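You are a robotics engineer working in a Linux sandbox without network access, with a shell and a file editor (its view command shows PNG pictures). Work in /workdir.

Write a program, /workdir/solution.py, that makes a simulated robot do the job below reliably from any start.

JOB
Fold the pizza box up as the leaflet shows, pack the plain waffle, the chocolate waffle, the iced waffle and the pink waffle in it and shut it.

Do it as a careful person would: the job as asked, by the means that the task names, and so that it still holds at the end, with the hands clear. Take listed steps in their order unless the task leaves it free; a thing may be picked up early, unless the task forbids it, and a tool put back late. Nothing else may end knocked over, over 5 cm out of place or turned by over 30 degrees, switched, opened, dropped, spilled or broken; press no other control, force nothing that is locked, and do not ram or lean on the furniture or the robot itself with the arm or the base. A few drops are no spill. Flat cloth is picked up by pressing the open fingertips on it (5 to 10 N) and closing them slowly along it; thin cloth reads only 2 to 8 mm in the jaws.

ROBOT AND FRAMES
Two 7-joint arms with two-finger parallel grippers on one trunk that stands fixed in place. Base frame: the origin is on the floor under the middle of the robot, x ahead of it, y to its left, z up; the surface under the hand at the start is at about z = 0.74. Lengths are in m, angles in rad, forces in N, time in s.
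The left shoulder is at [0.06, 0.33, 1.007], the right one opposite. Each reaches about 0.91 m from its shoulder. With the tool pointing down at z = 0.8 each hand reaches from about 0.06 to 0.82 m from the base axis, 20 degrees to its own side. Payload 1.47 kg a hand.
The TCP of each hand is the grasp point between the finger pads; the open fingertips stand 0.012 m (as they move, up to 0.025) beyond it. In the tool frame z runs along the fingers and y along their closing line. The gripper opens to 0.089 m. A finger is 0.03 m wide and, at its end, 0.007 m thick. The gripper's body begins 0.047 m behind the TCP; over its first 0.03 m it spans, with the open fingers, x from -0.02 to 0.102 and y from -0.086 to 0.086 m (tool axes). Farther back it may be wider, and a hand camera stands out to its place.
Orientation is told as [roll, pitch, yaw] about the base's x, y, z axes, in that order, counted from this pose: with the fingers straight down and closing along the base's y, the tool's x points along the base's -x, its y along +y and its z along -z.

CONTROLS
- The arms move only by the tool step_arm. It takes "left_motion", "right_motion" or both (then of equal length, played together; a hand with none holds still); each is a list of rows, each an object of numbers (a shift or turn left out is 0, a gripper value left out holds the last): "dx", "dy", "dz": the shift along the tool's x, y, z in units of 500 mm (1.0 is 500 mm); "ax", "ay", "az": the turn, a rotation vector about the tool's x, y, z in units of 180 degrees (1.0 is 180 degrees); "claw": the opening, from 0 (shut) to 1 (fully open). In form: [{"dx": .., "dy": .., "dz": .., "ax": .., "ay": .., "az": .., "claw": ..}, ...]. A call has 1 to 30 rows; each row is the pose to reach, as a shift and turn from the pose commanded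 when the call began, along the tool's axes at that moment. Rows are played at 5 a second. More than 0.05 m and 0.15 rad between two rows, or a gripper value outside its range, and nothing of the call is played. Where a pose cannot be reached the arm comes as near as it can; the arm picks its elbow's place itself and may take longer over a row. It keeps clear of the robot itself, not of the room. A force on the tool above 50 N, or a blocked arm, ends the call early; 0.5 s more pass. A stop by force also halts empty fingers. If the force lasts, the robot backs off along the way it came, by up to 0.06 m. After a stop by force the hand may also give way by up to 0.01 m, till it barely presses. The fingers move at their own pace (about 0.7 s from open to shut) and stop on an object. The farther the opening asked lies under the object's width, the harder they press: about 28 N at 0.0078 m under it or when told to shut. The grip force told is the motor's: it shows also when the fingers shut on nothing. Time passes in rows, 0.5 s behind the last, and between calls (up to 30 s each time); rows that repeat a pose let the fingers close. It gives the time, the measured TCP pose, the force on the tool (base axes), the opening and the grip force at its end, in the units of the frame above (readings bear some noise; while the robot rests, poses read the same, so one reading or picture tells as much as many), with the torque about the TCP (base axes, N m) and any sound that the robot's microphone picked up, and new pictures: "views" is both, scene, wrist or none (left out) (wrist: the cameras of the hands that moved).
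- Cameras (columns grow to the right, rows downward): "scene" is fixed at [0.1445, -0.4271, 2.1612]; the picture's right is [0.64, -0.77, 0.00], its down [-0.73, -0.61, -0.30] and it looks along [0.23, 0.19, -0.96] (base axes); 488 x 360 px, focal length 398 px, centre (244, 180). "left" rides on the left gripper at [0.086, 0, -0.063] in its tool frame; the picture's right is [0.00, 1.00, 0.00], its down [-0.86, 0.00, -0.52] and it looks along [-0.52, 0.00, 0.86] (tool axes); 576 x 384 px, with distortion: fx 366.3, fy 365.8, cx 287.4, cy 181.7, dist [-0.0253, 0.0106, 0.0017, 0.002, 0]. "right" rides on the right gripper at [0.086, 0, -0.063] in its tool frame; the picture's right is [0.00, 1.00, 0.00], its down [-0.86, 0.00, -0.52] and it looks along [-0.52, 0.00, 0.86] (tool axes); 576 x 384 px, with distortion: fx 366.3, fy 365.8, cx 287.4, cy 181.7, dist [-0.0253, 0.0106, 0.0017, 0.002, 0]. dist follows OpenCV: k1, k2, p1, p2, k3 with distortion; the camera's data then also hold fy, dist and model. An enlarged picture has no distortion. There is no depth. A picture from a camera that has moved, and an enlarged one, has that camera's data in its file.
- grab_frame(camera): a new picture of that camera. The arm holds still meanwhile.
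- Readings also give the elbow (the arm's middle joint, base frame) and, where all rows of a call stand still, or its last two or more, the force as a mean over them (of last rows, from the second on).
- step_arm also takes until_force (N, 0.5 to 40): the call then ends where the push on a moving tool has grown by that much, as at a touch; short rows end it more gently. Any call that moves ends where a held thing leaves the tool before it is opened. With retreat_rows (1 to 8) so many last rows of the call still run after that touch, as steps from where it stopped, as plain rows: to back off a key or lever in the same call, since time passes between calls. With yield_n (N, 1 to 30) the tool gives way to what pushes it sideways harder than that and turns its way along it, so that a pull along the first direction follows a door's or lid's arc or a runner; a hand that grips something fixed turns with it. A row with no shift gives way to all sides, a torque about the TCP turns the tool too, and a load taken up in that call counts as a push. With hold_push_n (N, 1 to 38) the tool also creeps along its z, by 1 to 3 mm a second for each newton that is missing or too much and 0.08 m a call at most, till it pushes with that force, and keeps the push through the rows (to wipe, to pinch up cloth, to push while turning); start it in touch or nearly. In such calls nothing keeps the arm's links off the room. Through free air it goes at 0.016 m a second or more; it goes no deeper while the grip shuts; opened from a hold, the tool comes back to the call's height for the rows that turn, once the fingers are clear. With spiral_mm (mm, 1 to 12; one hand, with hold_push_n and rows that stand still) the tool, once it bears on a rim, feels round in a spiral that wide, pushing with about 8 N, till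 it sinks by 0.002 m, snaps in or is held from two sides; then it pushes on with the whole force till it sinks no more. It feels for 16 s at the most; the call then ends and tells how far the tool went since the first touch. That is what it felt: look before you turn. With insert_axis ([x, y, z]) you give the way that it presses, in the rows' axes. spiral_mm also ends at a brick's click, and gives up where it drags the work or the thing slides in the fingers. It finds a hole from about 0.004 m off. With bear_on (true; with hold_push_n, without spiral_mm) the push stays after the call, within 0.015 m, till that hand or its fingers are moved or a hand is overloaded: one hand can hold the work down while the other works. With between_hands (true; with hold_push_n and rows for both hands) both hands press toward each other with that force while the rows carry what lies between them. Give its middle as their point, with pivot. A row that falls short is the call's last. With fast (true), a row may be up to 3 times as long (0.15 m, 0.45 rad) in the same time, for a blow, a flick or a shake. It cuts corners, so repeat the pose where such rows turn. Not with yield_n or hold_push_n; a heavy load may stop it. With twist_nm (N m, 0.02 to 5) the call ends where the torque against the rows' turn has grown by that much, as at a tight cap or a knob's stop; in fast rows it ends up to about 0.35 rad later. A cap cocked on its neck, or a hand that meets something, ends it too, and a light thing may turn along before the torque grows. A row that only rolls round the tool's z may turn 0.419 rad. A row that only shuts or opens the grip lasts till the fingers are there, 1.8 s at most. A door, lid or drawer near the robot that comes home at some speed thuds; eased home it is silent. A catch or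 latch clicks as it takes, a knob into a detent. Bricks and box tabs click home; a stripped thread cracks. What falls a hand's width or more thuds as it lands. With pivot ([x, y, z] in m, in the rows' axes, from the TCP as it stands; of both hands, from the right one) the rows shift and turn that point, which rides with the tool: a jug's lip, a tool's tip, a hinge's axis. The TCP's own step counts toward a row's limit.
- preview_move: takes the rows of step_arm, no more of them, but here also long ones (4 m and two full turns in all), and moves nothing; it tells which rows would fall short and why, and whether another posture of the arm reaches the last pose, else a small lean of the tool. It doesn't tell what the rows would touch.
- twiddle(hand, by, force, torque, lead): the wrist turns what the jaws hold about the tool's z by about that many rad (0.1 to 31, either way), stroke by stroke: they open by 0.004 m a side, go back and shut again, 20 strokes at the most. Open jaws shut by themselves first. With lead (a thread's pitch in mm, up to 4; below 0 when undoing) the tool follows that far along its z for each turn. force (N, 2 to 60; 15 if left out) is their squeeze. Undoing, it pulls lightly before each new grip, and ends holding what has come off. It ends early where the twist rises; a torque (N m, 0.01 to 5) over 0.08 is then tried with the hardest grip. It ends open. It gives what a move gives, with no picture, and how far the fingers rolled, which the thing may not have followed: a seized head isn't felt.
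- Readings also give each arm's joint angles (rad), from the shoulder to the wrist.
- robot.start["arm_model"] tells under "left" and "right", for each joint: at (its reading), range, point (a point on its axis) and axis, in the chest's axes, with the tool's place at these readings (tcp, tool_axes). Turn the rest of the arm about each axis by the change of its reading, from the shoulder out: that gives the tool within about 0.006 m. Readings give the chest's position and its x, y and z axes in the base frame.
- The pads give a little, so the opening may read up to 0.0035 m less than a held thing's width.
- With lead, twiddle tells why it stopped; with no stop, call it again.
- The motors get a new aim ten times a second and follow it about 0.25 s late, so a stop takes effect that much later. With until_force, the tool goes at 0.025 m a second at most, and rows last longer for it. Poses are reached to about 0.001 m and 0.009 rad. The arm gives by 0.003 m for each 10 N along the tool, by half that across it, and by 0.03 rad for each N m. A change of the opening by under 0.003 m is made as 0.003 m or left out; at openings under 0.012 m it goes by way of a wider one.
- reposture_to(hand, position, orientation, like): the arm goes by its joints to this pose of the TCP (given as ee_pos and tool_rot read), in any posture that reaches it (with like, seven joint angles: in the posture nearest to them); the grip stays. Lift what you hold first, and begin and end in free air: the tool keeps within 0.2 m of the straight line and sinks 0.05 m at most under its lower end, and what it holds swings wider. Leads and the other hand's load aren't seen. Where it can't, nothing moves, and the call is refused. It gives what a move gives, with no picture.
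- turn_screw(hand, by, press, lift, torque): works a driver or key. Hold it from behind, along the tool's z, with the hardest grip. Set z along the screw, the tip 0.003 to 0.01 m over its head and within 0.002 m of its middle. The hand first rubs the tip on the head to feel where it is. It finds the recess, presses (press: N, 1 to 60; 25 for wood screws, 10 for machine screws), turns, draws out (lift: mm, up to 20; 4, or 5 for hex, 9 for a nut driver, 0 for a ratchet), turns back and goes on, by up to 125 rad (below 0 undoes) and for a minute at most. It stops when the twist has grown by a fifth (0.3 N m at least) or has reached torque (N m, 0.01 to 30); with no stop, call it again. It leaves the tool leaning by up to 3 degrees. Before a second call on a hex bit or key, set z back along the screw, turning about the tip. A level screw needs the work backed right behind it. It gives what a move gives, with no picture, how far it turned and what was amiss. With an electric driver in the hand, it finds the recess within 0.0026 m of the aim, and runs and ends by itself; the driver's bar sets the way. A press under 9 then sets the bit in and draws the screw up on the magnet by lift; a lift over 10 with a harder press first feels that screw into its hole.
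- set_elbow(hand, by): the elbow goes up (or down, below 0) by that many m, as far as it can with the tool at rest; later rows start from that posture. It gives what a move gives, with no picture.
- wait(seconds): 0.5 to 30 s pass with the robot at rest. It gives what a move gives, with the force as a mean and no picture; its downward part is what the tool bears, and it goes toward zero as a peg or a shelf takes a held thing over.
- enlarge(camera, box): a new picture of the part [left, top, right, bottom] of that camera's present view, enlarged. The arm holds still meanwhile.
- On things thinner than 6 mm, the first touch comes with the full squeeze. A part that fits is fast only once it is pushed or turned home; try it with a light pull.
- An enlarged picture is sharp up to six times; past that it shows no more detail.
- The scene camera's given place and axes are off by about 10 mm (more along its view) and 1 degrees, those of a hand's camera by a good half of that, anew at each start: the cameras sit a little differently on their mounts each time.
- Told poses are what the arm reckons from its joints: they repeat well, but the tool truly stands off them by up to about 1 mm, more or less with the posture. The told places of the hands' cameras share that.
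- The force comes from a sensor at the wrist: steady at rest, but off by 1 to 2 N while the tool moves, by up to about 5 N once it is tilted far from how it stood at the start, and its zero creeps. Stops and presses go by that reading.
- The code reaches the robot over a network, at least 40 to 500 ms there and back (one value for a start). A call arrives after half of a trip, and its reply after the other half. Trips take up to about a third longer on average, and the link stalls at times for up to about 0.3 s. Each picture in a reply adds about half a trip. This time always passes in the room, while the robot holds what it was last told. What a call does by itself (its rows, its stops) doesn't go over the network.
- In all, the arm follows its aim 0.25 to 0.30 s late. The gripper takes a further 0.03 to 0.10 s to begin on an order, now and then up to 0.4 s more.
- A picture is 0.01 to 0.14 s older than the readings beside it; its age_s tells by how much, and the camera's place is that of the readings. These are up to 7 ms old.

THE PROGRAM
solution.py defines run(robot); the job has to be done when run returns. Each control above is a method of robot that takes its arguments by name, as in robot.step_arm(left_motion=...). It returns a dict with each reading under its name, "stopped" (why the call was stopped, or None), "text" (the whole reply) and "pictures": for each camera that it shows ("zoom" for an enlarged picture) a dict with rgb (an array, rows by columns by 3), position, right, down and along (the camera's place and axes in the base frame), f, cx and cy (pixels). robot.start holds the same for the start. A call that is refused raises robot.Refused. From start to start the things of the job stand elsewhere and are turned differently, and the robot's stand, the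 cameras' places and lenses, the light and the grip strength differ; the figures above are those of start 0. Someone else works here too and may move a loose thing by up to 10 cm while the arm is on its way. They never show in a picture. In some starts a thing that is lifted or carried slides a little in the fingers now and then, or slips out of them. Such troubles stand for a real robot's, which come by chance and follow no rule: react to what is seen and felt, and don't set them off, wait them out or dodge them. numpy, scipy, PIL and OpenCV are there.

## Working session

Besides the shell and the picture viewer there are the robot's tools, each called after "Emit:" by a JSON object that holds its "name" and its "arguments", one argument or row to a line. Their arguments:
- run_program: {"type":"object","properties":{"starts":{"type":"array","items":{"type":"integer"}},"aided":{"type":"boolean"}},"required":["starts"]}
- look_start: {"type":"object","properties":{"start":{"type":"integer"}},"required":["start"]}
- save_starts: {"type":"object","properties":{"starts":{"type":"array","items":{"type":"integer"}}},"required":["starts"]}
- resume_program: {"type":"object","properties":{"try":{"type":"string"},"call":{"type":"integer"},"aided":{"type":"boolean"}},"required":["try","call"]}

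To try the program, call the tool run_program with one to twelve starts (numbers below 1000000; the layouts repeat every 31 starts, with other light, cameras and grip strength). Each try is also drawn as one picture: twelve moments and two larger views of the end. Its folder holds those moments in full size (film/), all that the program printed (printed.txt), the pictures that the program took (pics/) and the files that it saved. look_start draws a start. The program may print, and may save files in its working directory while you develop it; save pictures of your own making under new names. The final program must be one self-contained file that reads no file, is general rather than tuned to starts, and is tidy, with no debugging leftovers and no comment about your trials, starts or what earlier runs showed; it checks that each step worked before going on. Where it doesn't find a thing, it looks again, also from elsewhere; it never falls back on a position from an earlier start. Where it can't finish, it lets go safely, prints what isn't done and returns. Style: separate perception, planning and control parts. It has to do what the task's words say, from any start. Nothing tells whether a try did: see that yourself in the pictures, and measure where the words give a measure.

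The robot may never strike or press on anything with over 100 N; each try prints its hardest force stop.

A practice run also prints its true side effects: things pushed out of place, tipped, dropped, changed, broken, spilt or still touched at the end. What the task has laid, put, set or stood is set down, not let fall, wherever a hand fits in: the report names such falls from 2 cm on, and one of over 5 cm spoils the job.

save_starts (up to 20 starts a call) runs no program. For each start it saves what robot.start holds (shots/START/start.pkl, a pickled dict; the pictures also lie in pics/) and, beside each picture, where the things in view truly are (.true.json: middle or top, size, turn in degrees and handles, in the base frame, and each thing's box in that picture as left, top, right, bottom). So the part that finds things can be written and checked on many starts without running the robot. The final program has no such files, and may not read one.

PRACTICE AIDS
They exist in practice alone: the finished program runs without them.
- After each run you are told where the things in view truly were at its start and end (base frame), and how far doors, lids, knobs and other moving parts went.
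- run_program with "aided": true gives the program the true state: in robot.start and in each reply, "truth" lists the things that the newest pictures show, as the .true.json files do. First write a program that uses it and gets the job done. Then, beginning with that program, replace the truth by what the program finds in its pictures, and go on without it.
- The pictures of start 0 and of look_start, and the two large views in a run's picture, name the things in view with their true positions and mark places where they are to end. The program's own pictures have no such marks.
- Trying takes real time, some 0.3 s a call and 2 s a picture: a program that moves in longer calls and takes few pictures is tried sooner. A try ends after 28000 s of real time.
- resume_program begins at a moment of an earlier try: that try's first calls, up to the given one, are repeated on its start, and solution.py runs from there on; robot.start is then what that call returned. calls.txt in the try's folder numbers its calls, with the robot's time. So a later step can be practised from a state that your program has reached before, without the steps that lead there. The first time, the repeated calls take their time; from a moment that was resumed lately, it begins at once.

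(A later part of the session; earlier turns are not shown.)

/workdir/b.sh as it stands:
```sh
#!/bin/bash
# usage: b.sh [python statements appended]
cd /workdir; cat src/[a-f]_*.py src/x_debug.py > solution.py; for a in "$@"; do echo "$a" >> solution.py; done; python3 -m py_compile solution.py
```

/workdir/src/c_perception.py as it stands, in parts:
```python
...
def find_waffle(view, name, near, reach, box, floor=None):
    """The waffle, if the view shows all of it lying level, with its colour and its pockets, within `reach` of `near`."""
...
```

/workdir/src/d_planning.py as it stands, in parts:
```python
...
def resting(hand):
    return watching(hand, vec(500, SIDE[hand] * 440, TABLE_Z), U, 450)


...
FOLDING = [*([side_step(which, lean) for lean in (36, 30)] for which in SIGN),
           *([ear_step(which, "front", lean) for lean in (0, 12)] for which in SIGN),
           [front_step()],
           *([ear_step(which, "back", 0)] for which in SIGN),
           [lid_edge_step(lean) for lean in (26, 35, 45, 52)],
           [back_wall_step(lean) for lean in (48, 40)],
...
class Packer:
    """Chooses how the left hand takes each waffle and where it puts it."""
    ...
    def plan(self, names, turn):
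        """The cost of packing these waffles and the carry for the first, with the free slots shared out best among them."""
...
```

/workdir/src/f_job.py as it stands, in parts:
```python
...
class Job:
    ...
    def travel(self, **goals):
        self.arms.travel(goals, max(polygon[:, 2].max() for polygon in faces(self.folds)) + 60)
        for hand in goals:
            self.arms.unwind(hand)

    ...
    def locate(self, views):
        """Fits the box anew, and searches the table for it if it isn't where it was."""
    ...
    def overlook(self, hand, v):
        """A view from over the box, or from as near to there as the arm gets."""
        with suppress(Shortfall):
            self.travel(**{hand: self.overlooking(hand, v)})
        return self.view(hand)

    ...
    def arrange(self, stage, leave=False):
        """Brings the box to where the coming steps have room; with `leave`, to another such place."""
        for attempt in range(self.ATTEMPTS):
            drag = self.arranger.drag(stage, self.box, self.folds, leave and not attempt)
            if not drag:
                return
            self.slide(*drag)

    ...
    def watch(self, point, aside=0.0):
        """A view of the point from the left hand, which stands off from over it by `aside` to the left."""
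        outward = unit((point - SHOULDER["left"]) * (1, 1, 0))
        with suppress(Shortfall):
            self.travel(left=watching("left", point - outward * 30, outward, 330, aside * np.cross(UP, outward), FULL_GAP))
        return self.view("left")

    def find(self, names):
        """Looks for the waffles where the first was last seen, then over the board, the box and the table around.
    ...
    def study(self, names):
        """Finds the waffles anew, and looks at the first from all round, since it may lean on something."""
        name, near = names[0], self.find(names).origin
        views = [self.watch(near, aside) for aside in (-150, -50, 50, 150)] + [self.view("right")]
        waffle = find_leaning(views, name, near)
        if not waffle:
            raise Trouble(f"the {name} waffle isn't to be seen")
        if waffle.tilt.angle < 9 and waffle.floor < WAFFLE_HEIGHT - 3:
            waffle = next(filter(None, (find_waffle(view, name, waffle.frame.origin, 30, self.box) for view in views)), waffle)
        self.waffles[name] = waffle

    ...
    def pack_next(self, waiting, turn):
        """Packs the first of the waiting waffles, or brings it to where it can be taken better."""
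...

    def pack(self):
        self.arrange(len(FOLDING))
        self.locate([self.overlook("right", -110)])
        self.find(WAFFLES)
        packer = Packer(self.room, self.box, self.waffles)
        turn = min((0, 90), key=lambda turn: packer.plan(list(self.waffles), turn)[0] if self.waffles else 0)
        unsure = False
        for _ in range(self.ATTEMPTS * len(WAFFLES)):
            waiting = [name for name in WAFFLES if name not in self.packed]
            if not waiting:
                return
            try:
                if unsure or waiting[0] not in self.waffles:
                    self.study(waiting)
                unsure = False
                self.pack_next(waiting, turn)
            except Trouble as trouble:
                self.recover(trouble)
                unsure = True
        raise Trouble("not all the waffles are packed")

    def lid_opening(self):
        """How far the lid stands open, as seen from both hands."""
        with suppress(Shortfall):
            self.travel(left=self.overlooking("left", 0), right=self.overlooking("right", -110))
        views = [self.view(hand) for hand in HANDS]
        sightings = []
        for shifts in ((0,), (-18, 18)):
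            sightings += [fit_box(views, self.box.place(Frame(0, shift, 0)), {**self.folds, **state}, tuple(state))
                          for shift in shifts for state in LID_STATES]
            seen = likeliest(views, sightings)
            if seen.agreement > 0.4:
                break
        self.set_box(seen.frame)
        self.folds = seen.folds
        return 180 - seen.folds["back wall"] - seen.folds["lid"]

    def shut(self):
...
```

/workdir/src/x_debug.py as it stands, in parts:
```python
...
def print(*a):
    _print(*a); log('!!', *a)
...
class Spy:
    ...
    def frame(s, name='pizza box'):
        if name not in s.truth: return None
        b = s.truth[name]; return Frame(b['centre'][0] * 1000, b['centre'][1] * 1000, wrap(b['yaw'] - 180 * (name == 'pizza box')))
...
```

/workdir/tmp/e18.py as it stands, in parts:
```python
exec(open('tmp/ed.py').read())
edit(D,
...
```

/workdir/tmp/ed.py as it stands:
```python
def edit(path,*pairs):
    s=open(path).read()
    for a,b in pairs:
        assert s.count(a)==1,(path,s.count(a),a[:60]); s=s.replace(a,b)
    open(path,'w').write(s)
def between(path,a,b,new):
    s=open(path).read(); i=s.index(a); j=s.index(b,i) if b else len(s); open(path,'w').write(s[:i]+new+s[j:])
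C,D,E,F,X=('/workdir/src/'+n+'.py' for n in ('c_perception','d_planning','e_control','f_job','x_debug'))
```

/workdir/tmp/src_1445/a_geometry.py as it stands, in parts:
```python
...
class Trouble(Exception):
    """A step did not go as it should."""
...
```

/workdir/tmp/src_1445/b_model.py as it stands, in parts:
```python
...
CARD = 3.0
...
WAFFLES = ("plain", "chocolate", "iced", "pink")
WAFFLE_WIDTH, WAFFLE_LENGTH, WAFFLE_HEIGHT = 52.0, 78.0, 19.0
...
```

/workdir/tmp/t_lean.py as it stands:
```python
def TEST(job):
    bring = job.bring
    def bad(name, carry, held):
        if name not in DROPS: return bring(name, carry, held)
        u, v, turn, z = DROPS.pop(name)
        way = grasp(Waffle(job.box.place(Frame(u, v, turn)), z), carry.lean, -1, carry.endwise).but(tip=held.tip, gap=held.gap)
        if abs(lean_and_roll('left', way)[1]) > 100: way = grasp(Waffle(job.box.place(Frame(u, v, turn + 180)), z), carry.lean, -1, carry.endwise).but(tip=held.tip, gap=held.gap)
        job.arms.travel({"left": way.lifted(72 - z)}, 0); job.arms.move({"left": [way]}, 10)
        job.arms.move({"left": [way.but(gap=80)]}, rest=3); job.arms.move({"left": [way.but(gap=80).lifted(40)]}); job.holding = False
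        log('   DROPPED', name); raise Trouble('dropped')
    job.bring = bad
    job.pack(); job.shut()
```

```bash
cd /workdir; python3 - <<'E'
exec(open('tmp/ed.py').read())
edit(F,('''        if not waffle:
            raise Trouble(f"the {name} waffle isn't to be seen")
        if waffle.tilt.angle < 9 and waffle.floor < WAFFLE_HEIGHT - 3:
            waffle = next(filter(None, (find_waffle(view, name, waffle.frame.origin, 30, self.box) for view in views)), waffle)
''','''        if not waffle or waffle.tilt.angle < 9 and waffle.floor < WAFFLE_HEIGHT - 3:
            waffle = next(filter(None, (find_waffle(view, name, near, 40, self.box) for view in views)), waffle)
        if not waffle:
            raise Trouble(f"the {name} waffle isn't to be seen")
'''))
edit('tmp/t_lean.py',('''    job.bring = bad
''','''    job.bring = bad
    recover = job.recover; count = [0]
    def capped(t):
        count[0] += 'dropped' not in str(t)
        if count[0] > CAP: raise RuntimeError('too many: %s' % t)
        recover(t)
    job.recover = capped
'''),('job.pack(); job.shut()','job.pack()\nCAP = 2'))
E
./b.sh "RESUME='/workdir/runs/101_start1207/state_12.pkl'" "$(cat tmp/t_lean.py)" "DROPS=dict(plain=(30,128,0,56),chocolate=(80,-30,90,56),iced=(20,-20,60,30),pink=(-20,82,0,56))"
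```

```text
(no output)
```

Emit:
{"name": "resume_program", "arguments": {
  "try": "101_start1207",
  "call": 286,
  "aided": true
}}

```text
start 1207: the program ran to its end; ended at 1260 s after 240 calls; force stops 0; side effects: none; picture: runs/106_start1207/film.png
truly, at the start (base frame, m): pizza box middle [0.593, -0.23, 0.741], turned 168.0 degrees; plain waffle middle [0.807, 0.191, 0.757], turned 92.0 degrees; pizza box inside top [0.593, -0.231, 0.743], turned 168.0 degrees; chocolate waffle middle [0.805, 0.103, 0.757], turned 87.0 degrees; iced waffle middle [0.682, 0.194, 0.757], turned 85.0 degrees; pink waffle middle [0.68, 0.106, 0.757], turned 91.0 degrees; pizza box right side middle [0.47, -0.203, 0.741], turned to 0.0 degrees (shut 90.0, open 0.0); pizza box right front ear middle [0.499, -0.074, 0.741], turned to -0.0 degrees (shut 90.0, open 0.0); pizza box right back ear middle [0.443, -0.33, 0.741], turned to 0.0 degrees (shut 90.0, open 0.0); pizza box front wall middle [0.621, -0.102, 0.741], turned to -0.0 degrees (shut 90.0, open 0.0); pizza box wall top middle [0.627, -0.075, 0.741], turned to 0.0 degrees (shut 90.0, open 0.0); pizza box inner wall middle [0.632, -0.049, 0.741], turned to 0.0 degrees (shut 90.0, open 0.0); pizza box back wall middle [0.565, -0.358, 0.741], turned to -0.0 degrees (shut 90.0, open 0.0); pizza box left side middle [0.716, -0.256, 0.741], turned to 0.0 degrees (shut 90.0, open 0.0); pizza box left front ear middle [0.744, -0.127, 0.741], turned to -0.0 degrees (shut 90.0, open 0.0)
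truly, at the end (base frame, m): pizza box middle [0.537, -0.08, 0.741], turned -180.0 degrees; plain waffle middle [0.575, -0.127, 0.752], turned -180.0 degrees; pizza box inside top [0.537, -0.082, 0.743], turned -180.0 degrees; chocolate waffle middle [0.501, -0.038, 0.752], turned 0.0 degrees; iced waffle middle [0.502, -0.127, 0.752], turned 0.0 degrees; pink waffle middle [0.575, -0.042, 0.752], turned 1.0 degrees; pizza box wall top middle [0.536, 0.023, 0.789], turned to 90.7 degrees (shut 90.0, open 0.0); pizza box inner wall middle [0.536, 0.019, 0.766], turned to 88.5 degrees (shut 90.0, open 0.0); pizza box left front ear middle [0.608, 0.023, 0.766], turned to 89.6 degrees (shut 90.0, open 0.0); pizza box left side middle [0.638, -0.08, 0.766], turned to 89.8 degrees (shut 90.0, open 0.0); pizza box front wall middle [0.536, 0.026, 0.766], turned to 89.4 degrees (shut 90.0, open 0.0); pizza box right front ear middle [0.464, 0.023, 0.765], turned to 89.6 degrees (shut 90.0, open 0.0); pizza box right side middle [0.435, -0.081, 0.766], turned to 90.3 degrees (shut 90.0, open 0.0); pizza box left back ear middle [0.612, -0.183, 0.766], turned to 89.5 degrees (shut 90.0, open 0.0); pizza box lid flap middle [0.539, -0.417, 0.873], turned to 47.7 degrees (shut 90.0, open 0.0); pizza box back wall middle [0.538, -0.208, 0.753], turned to 27.5 degrees (shut 90.0, open 0.0)
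truly, parts that move: pizza box right side turns from 90 (shut) to 0 (open) degrees: 0 at the start, 0 to 90.3 on the way, 90.3 at the end; pizza box right front ear turns from 90 (shut) to 0 (open) degrees: -0 at the start, -0 to 89.6 on the way, 89.6 at the end; pizza box right back ear turns from 90 (shut) to 0 (open) degrees: 0 at the start, 0 to 87.4 on the way, 87.4 at the end; pizza box front wall turns from 90 (shut) to 0 (open) degrees: -0 at the start, -0 to 89.4 on the way, 89.4 at the end; pizza box wall top turns from 90 (shut) to 0 (open) degrees: 0 at the start, 0 to 90.7 on the way, 90.7 at the end; pizza box inner wall turns from 90 (shut) to 0 (open) degrees: 0 at the start, 0 to 88.5 on the way, 88.5 at the end; pizza box back wall turns from 90 (shut) to 0 (open) degrees: -0 at the start, -0 to 27.7 on the way, 27.5 at the end; pizza box left side turns from 90 (shut) to 0 (open) degrees: 0 at the start, 0 to 89.9 on the way, 89.8 at the end
trying again: dropped
trying again: dropped
trying again: the iced waffle isn't held by its middle
trying again: dropped
trying again: dropped
```

```bash
cd /workdir; grep -vE "spot [a-z]+ \[0\.| fit right" runs/106*/log.txt | head -90 | cut -c1-200
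```

```text
== 12 call 286 t=0 
  #290 spot plain [808. 193.  90.] 8.0 in box [271.7 271.6] err [ 2.  -1.1 -2. ] [0.807, 0.191, 0.757] 0
  #290 spot chocolate [807. 104.  87.] 8.0 in box [270.2 182.7] err [ 1.1 -1.9  0. ] [0.805, 0.103, 0.757] 0
  #290 spot iced [683. 195.  85.] 8.0 in box [146.8 274.5] err [ 1.1 -0.9  0. ] [0.682, 0.194, 0.757] 0
  #290 spot pink [681. 107.  90.] 8.0 in box [144.2 186.5] err [ 1. -1. -1.] [0.68, 0.106, 0.757] 0
  #294 spot plain [808. 192.  91.] 8.0 in box [272.1 270.5] err [ 1. -1. -1.] [0.807, 0.191, 0.757] 0
  take plain 20 -1 False [ 36.5 -46.    0. ]
   drift -2
   gap 47.0 0.0481 2.5
   DROPPED plain
!! trying again: dropped
  #310 spot chocolate [806. 103.  87.] 8.0 in box [269.5 180.3] err [ 0.1 -1.   0. ] [0.805, 0.103, 0.757] 0
  #310 spot iced [683. 195.  85.] 8.0 in box [147.2 273.2] err [ 1.1 -0.9  0. ] [0.682, 0.194, 0.757] 0
  #310 spot pink [681. 107.  90.] 8.0 in box [144.5 185.3] err [ 1. -1. -1.] [0.68, 0.106, 0.757] 0
  #331 study plain [562.   46.6] [568.   58.9   0. ] 23 [-50.   0.] centre [568.   51.6 776.3] [0.567, 0.052, 0.776] 0.0 51 44s
  #335 spot plain [567.   57.9   0. ] 23.361173403789053 in box [ 30.1 137.8] err [-0.   5.9  0. ] [0.567, 0.052, 0.776] 51
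  take plain 20 1 False [ 36.5 -46.    0. ]
   drift 0
   gap 47.0 0.0481 2.9
  #347 spot plain [ 575.6 -125.9    0. ] 3.0 in box [ 37.5 -45.4] err [-1.6 -1.1  0. ] [0.574, -0.127, 0.752] 0
  #351 spot chocolate [806. 105.  87.] 8.0 in box [269.5 183.9] err [ 2.  -0.9  0. ] [0.805, 0.103, 0.757] 0
  take chocolate 20 -1 False [-36.5 -46.    0. ]
   #354 note: stopped in row 3 (left hand): the held thing left the tool; the commanded pose is now the measured one
   drift 0
   gap 47.0 0.0484 2.5
   DROPPED chocolate
!! trying again: dropped
  #368 spot iced [683. 195.  85.] 8.0 in box [146.8 274.1] err [ 1.1 -0.9  0. ] [0.682, 0.194, 0.757] 0
  #368 spot pink [681. 107.  90.] 8.0 in box [144.2 186.1] err [ 1. -1. -1.] [0.68, 0.106, 0.757] 0
  #372 spot chocolate [ 614.1 -107.1   90. ] 3.0 in box [ 75.8 -27.5] err [ 1.9 -2.1  0. ] [0.612, -0.109, 0.788] 26
  #381 study chocolate [ 614.1 -107.1] [ 608.8 -107.1   90. ] 39 [ -2. -28.] centre [ 613.2 -107.4  789.8] [0.612, -0.109, 0.788] 90.0 26 47s
  #385 spot chocolate [ 607.8 -108.1   90. ] 39.183170623284695 in box [ 69.9 -28. ] err [0.9 4.2 0. ] [0.612, -0.109, 0.788] 26
  take chocolate 0 -1 False [-36.5  42.    0. ]
   #388 note: stopped in row 3 (left hand): the held thing left the tool; the commanded pose is now the measured one
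   drift -2
   gap 47.0 0.0481 2.7
  #398 spot chocolate [501.9 -36.9   0. ] 3.0 in box [-35.7  44.2] err [0.9 1.1 0. ] [0.501, -0.038, 0.752] 0
  #402 spot iced [683. 195.  85.] 8.0 in box [146.5 274.3] err [ 1.1 -0.9  0. ] [0.682, 0.194, 0.757] 0
  take iced 20 -1 False [-36.5 -46.    0. ]
   drift 12
!! trying again: the iced waffle isn't held by its middle
  #414 spot pink [681. 107.  90.] 8.0 in box [144.1 186.9] err [ 1. -1. -1.] [0.68, 0.106, 0.757] 0
  #416 spot iced [783. 182.  85.] 8.0 in box [246.6 261.2] err [ 2.2 -1.8  0. ] [0.781, 0.18, 0.757] 0
  #425 study iced [783. 182.] [783. 182.  84.] 8 [-2.  2.] centre [782.7 181.7 757.7] [0.781, 0.18, 0.757] 85.0 0 41s
  #425 spot iced [783. 182.  85.] 8.0 in box [246.6 261.2] err [ 2.2 -1.8  0. ] [0.781, 0.18, 0.757] 0
  #429 spot iced [782. 182.  85.] 8.0 in box [245.9 260.9] err [ 2.1 -0.8  0. ] [0.781, 0.18, 0.757] 0
  take iced 20 -1 False [-36.5 -46.    0. ]
   drift -1
   gap 47.0 0.0481 2.6
   DROPPED iced
!! trying again: dropped
  #445 spot pink [681. 107.  90.] 8.0 in box [143.7 186.7] err [ 1. -1. -1.] [0.68, 0.106, 0.757] 0
  #449 spot iced [557.4 -97.6  60. ] 3.0 in box [ 18.9 -17.1] err [2.3 0.9 0. ] [0.557, -0.1, 0.771] 0
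   #450 note: left hand out of reach, approached as far as the arm can: row 4 (row 4: the arm would meet the other arm; short by 0.004 m and 0.017 rad)
   #451 note: left hand out of reach, approached as far as the arm can: row 2 (row 2: the arm would meet the other arm; short by 0.026 m and 0.087 rad)
  #459 study iced [557.4 -97.6] [557.4 -99.6  60. ] 22 [ 0. -2.] centre [557.7 -99.6 771.3] [0.557, -0.1, 0.771] 60.0 0 47s
  #463 spot iced [557.4 -98.6  60. ] 21.800000000000068 in box [ 19.4 -18.5] err [1.4 0.4 0. ] [0.557, -0.1, 0.771] 0
  take iced 20 -1 False [-36.5 -46.    0. ]
   drift -1
   gap 47.0 0.0481 2.5
  #475 spot iced [ 502.7 -126.5    0. ] 3.0 in box [-35.6 -45.7] err [0.7 0.5 0. ] [0.502, -0.127, 0.752] 0
  #479 spot pink [680. 107.  90.] 8.0 in box [143.2 186.8] err [ 1. -0. -1.] [0.68, 0.106, 0.757] 0
  take pink 0 -1 False [36.5 42.   0. ]
   drift -2
   gap 47.0 0.0481 3.0
   DROPPED pink
!! trying again: dropped
  #501 spot pink [528.  -13.4   0. ] 3.0 in box [-9.5 67.4] err [ 8.  -5.4  0. ] [0.52, -0.008, 0.788] 26
  #510 study pink [528.  -13.4] [520.2 -11.1   0. ] 36 [26. -2.] centre [520.5  -7.  786.9] [0.52, -0.008, 0.788] 0.0 26 49s
  #514 spot pink [521.2  -9.1   0. ] 36.47689332956372 in box [-16.6  71.4] err [ 1.2 -1.1  0. ] [0.52, -0.008, 0.788] 26
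  take pink 0 -1 False [36.5 42.   0. ]
   drift -1
   gap 47.0 0.0484 3.2
  #526 spot pink [576.5 -40.2   0. ] 3.0 in box [38.4 40.2] err [ 1.5  1.8 -1. ] [0.575, -0.042, 0.752] 0
end 1259.2 BW=28 FL=48
```

```bash
cd /workdir; python3 - <<'E'
exec(open('tmp/ed.py').read())
edit(F,('''        name, near = names[0], self.find(names).origin
        views = [self.watch(near, aside) for aside in (-150, -50, 50, 150)] + [self.view("right")]
''','''        views = [self.view("right")]
        self.travel(right=resting("right"))
        name, near = names[0], self.find(names).origin
        views += [self.watch(near, aside) for aside in (-150, -50, 50, 150)]
'''),
("find_waffle(view, name, near, 40, self.box) for view in views)","find_waffle(view, name, near, 40, self.box) for view in views[1:])"))
between(F,'    def pack(self):','    def lid_opening','''    def pack_rest(self, turn, unsure):
        """Packs the waffles that aren't packed yet, in their order; while `unsure` where they lie, it studies that first."""
        for _ in range(self.ATTEMPTS * len(WAFFLES)):
            waiting = [name for name in WAFFLES if name not in self.packed]
            if not waiting:
                return
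            try:
                if unsure or waiting[0] not in self.waffles:
                    self.study(waiting)
                unsure = False
                self.pack_next(waiting, turn)
            except Trouble as trouble:
                self.recover(trouble)
                unsure = True
        raise Trouble("not all the waffles are packed")

    def recount(self):
        """Looks over the box once more; a waffle that isn't seen lying in it is no longer counted as packed."""
        self.travel(right=resting("right"))
        missing = set(WAFFLES)
        for aside in (0, -80, 80):
            if missing:
                view = self.watch(self.box.origin, aside)
                seen = {name: find_waffle(view, name, self.box.origin, 60, self.box) for name in missing}
                missing -= {name for name, waffle in seen.items() if waffle and waffle.floor == CARD}
        self.packed -= missing

    def pack(self):
        """Finds the waffles, chooses which way they are to lie in the box, and packs them."""
        self.arrange(len(FOLDING))
        self.locate([self.overlook("right", -110)])
        self.find(WAFFLES)
        packer = Packer(self.room, self.box, self.waffles)
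        turn = min((0, 90), key=lambda turn: packer.plan(list(self.waffles), turn)[0] if self.waffles else 0)
        self.pack_rest(turn, unsure=False)
        self.recount()
        self.pack_rest(turn, unsure=True)

''')
E
./b.sh; cat tmp/fw.py; python3 tmp/fw.py 101 | cut -c1-220; awk 'length>120' src/[a-f]_*.py | wc -l;  awk 'length>130' src/[a-f]_*.py | wc -l
```

```text
import re,glob,sys,numpy as np
for f in sorted(sum((glob.glob(f'runs/{b}*_start*/log.txt') for b in sys.argv[1:]),[])):
    L=open(f).read().splitlines(); I=[i for i,l in enumerate(L) if l.startswith('  play front wall')]
    if not I: continue
    out=[]
    for l in L[I[0]+1:I[0]+13]:
        if l.startswith('    edge'): out.append('e%+.1f'%float(l.split()[-1])); continue
        if not l.startswith('    #'): continue
        g=[np.array(x.split(),float) for x in re.findall(r'\[([^\]]*)\]',l)]
        a=lambda k:(re.search(k+r'=(-?\d+)',l) or [0,'.'])[1]
        if not out: out.append('v%+.1f'%g[3][1] if len(g)>3 else ''); continue
        out.append(f"{a('FW')}/{a('WT')}/{a('IW')}:{g[1][1]:.0f},{g[1][2]:.0f}".ljust(16 if len(out)!=3 else 14))
    print(f[5:8],f[14:18],' '.join(out[:9]))
101 1181 v+0.5 e-1.2 ./24/37:9,8      31/18/27:3,-0  ./19/27:3,2      ./33/32:5,16     ././28:0,11      ./97/58:-2,2     ./70/108:-13,0  
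101 1182 v-0.9 e-2.6 ./12/50:12,13    30/10/38:3,-0  ./10/40:1,2      ./29/48:4,15     ././41:-1,8      ./97/61:-2,4     ./72/108:-16,-1 
101 1183 v-0.1 e-0.3 ./11/52:12,13    29/10/40:2,-2  ./10/40:1,1      ./24/50:4,13     ./64/48:1,15     ./96/62:-2,3     ./72/108:-16,-4 
101 1184 v+0.4 e-0.3 ./41/16:11,9     30/33/10:2,0   ./33/11:1,2      ./52/12:4,12     ././10:5,16      ./97/59:-3,2     ./72/108:-14,0  
101 1185 v-0.7 e-1.4 ./9/53:12,14     29/8/41:2,-1   ./8/41:1,2       ./28/51:4,15     ./81/45:-1,9     ./97/62:-2,4     ./72/108:-17,-2 
101 1187 v+1.2 e+1.1 ./14/46:12,12    29/13/36:2,-2  ./13/36:1,2      ./35/43:3,14     ./84/38:-0,10    ./97/61:-3,2     ./72/108:-16,-2 
101 1191 v-0.0 e-1.8 ./14/47:11,11    29/12/38:3,-2  ./12/38:2,1      ./26/46:5,16     ./85/39:-1,10    ./97/60:-1,4     ./72/108:-13,-2 
101 1196 v+0.2 e-1.5 ./18/44:9,9      30/14/34:1,-1  ./14/34:2,1      ./30/41:4,15     ./81/36:-0,10    ./97/58:-3,2     ./70/108:-14,-2 
101 1197 v+0.7 e+0.0 ./13/48:11,12    30/11/38:2,-0  ./11/38:1,2      ./27/44:5,17     ./63/39:4,20     ./97/61:-1,5     ./72/108:-14,0  
101 1199 v+2.1 e+0.4 ./12/49:11,12    29/11/38:2,-2  ./11/38:1,2      ./28/46:5,15     ./81/40:-1,12    ./97/62:-2,4     ./72/108:-16,-1 
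101 1204 v+1.0 e+0.9 ./12/50:10,11    30/10/39:2,-0  ./10/39:0,2      ./26/47:4,16     ./84/42:-2,10    ./97/59:-2,2     ./73/107:-13,-0 
101 1207 v-0.6 e-1.2 ./14/48:11,11    30/12/36:3,-1  ./12/36:1,2      ./31/43:4,15     ./66/39:2,16     ./97/60:-3,2     ./72/108:-15,-2 
97
37
```

```bash
cd /workdir; cp -r src tmp/src_1625; for f in src/[a-c]_*.py; do echo "== $f"; awk 'length>120{print NR": "$0}' $f; done; python3 - <<'E'
import ast,glob,re
src=''.join(open(f).read() for f in sorted(glob.glob('/workdir/src/[a-f]_*.py')))
t=ast.parse(src)
names=set()
for n in ast.walk(t):
    if isinstance(n,(ast.FunctionDef,ast.ClassDef)): names.add(n.name)
    if isinstance(n,ast.Name) and isinstance(n.ctx,ast.Store): names.add(n.id)
    if isinstance(n,ast.alias): names.add(n.asname or n.name)
    if isinstance(n,ast.Attribute) and isinstance(n.ctx,ast.Store): names.add(n.attr)
    if isinstance(n,ast.arg): names.add(n.arg)
print('once:',[x for x in names if len(re.findall(r'\b'+x+r'\b',src))<2])
out=[]
for n in t.body:
    for m in [n]+(n.body if isinstance(n,ast.ClassDef) else []):
        if isinstance(m,(ast.FunctionDef,ast.ClassDef)) and not ast.get_docstring(m) and m.end_lineno-m.lineno>=3: out.append(m.name)
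print(out)
E
```

```text
== src/a_geometry.py
== src/b_model.py
40:             [(99, INNER_CREASE), (96, inner_end), (73, inner_end), (70, inner_end + 3), (41, inner_end + 3), (38, inner_end)])),
88:     return [at_height(panel.outline, z) @ placed[name][0].T + placed[name][1] for name, panel in PANELS.items() for z in (0, CARD)]
== src/c_perception.py
13:     TINTS = {"wood": (0, 0, 0), "plain": (0.24, -0.58, 0.03), "chocolate": (0.2, -0.03, -0.84), "iced": (0.57, 0.12, 0.67),
14:              "pink": (0.12, 0.23, 0.35), "board": (0.52, 0.14, -0.23), "card": (0.4, -0.22, 0.41), "finger": (0.55, 0.2, -1.2)}
20:         self.told_axes = Rotation.from_matrix(np.column_stack([picture[key] for key in ("right", "down", "along")])).as_matrix()
26:         self.card = (green > 0.63 * red) & (green < 0.93 * red) & (blue > 0.42 * green) & (blue < 0.76 * green) & (red > 55)
110:         return np.dstack([self.x + rows * self.cell, self.y + columns * self.cell, np.full(rows.shape, TABLE_Z + height)])
140:         score = sum(cv2.filter2D(layer.astype(np.float32), -1, stamp, borderType=cv2.BORDER_CONSTANT) for layer, stamp in zip(layers, stamps))
257:     """Of several sightings, the one whose outline takes in the most card and the least else; the earlier, if in doubt."""
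258:     worth = {"card": 1.0, "plain": 1.0, "chocolate": 0.0, "finger": 0.0, "board": -0.3, "iced": -0.5, "pink": -0.5, "wood": -1.0}
259:     weights = [vec(*worth.values())[view.nearest_tint(cv2.GaussianBlur(view.rgb, (0, 0), 1), worth)] * ~view.dark for view in views]
290:     """Where a waffle lies, how high its underside is over the table, how it is tilted from there, and the view that showed it."""
302:     at_rim = points + (view.told_place - points) * (TABLE_Z + WALL + 2 - points[..., 2:]).clip(0) / (view.told_place[2] - points[..., 2:])
309:     return best_match(grid, [view.relief(grid, height)], lambda grid, frame: [rib_stamp(grid, frame)], 48, frame.turn + turns, within=7)[0]
358:     """The waffle, if the view shows all of it lying level, with its colour and its pockets, within `reach` of `near`."""
370:     """The waffle close to `near`, however it leans: on the plane where the views agree best on its ribs and its colour."""
380:         tilt, grid, height = Tilt(middle, turn_by((*slope, 0))), Grid.around(middle, reach + 48, 2.0), middle[2] - TABLE_Z
383:         merged = sum(weight * layers(view, grid, height) for view, weight in zip(levelled, weights)) / (sum(weights) + 0.1)
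394:             found = best(middle, (0, -0.7 * size, 0.7 * size), slope + size * steps[sizes < 1.5], turn + np.arange(-4, 5, 2), 8)
402:     rough = [best(vec(*near[:2], TABLE_Z), [height], 14 * steps[sizes < 4.2], range(0, 180, 6), 36) for height in range(22, 63, 8)]
416:         return np.dstack([grey - cv2.GaussianBlur(grey, (0, 0), 8), 1.5 * (level - grey[..., None])]), view.inside(pixels).all(axis=0)
442:         blank = ndimage.binary_dilation(grid.mask([box.frame.outer(polygon) for polygon in faces(box.folds)]), iterations=2)
464:             inner, whole, around = (grid.mask([frame.outer(rectangle(BOARD_WIDTH + more, BOARD_LENGTH + more))]).astype(float)
475:         """How far each point stays from the board with its waffles, from the leaning stand and from the table's right end."""
478:                                   TABLE_GRID.lookup(self.from_stand, points) + 0.45 * height - 15, points[..., 1] - self.right_end - 15])
once: ['run', 'board_match']
['toward', '_panels', '__init__', 'silhouette', 'mask', '__init__', '_outer_points', 'misses', '__init__', '_distance', '__init__', 'side_step', 'wing_step', '__init__', '__init__', '_costs', '__init__', '__init__', 'measured', '_row_count', '_row', '_resume_from_here', '__init__', 'travel', 'fold', 'recover', 'check_held', 'shut', 'run']
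```

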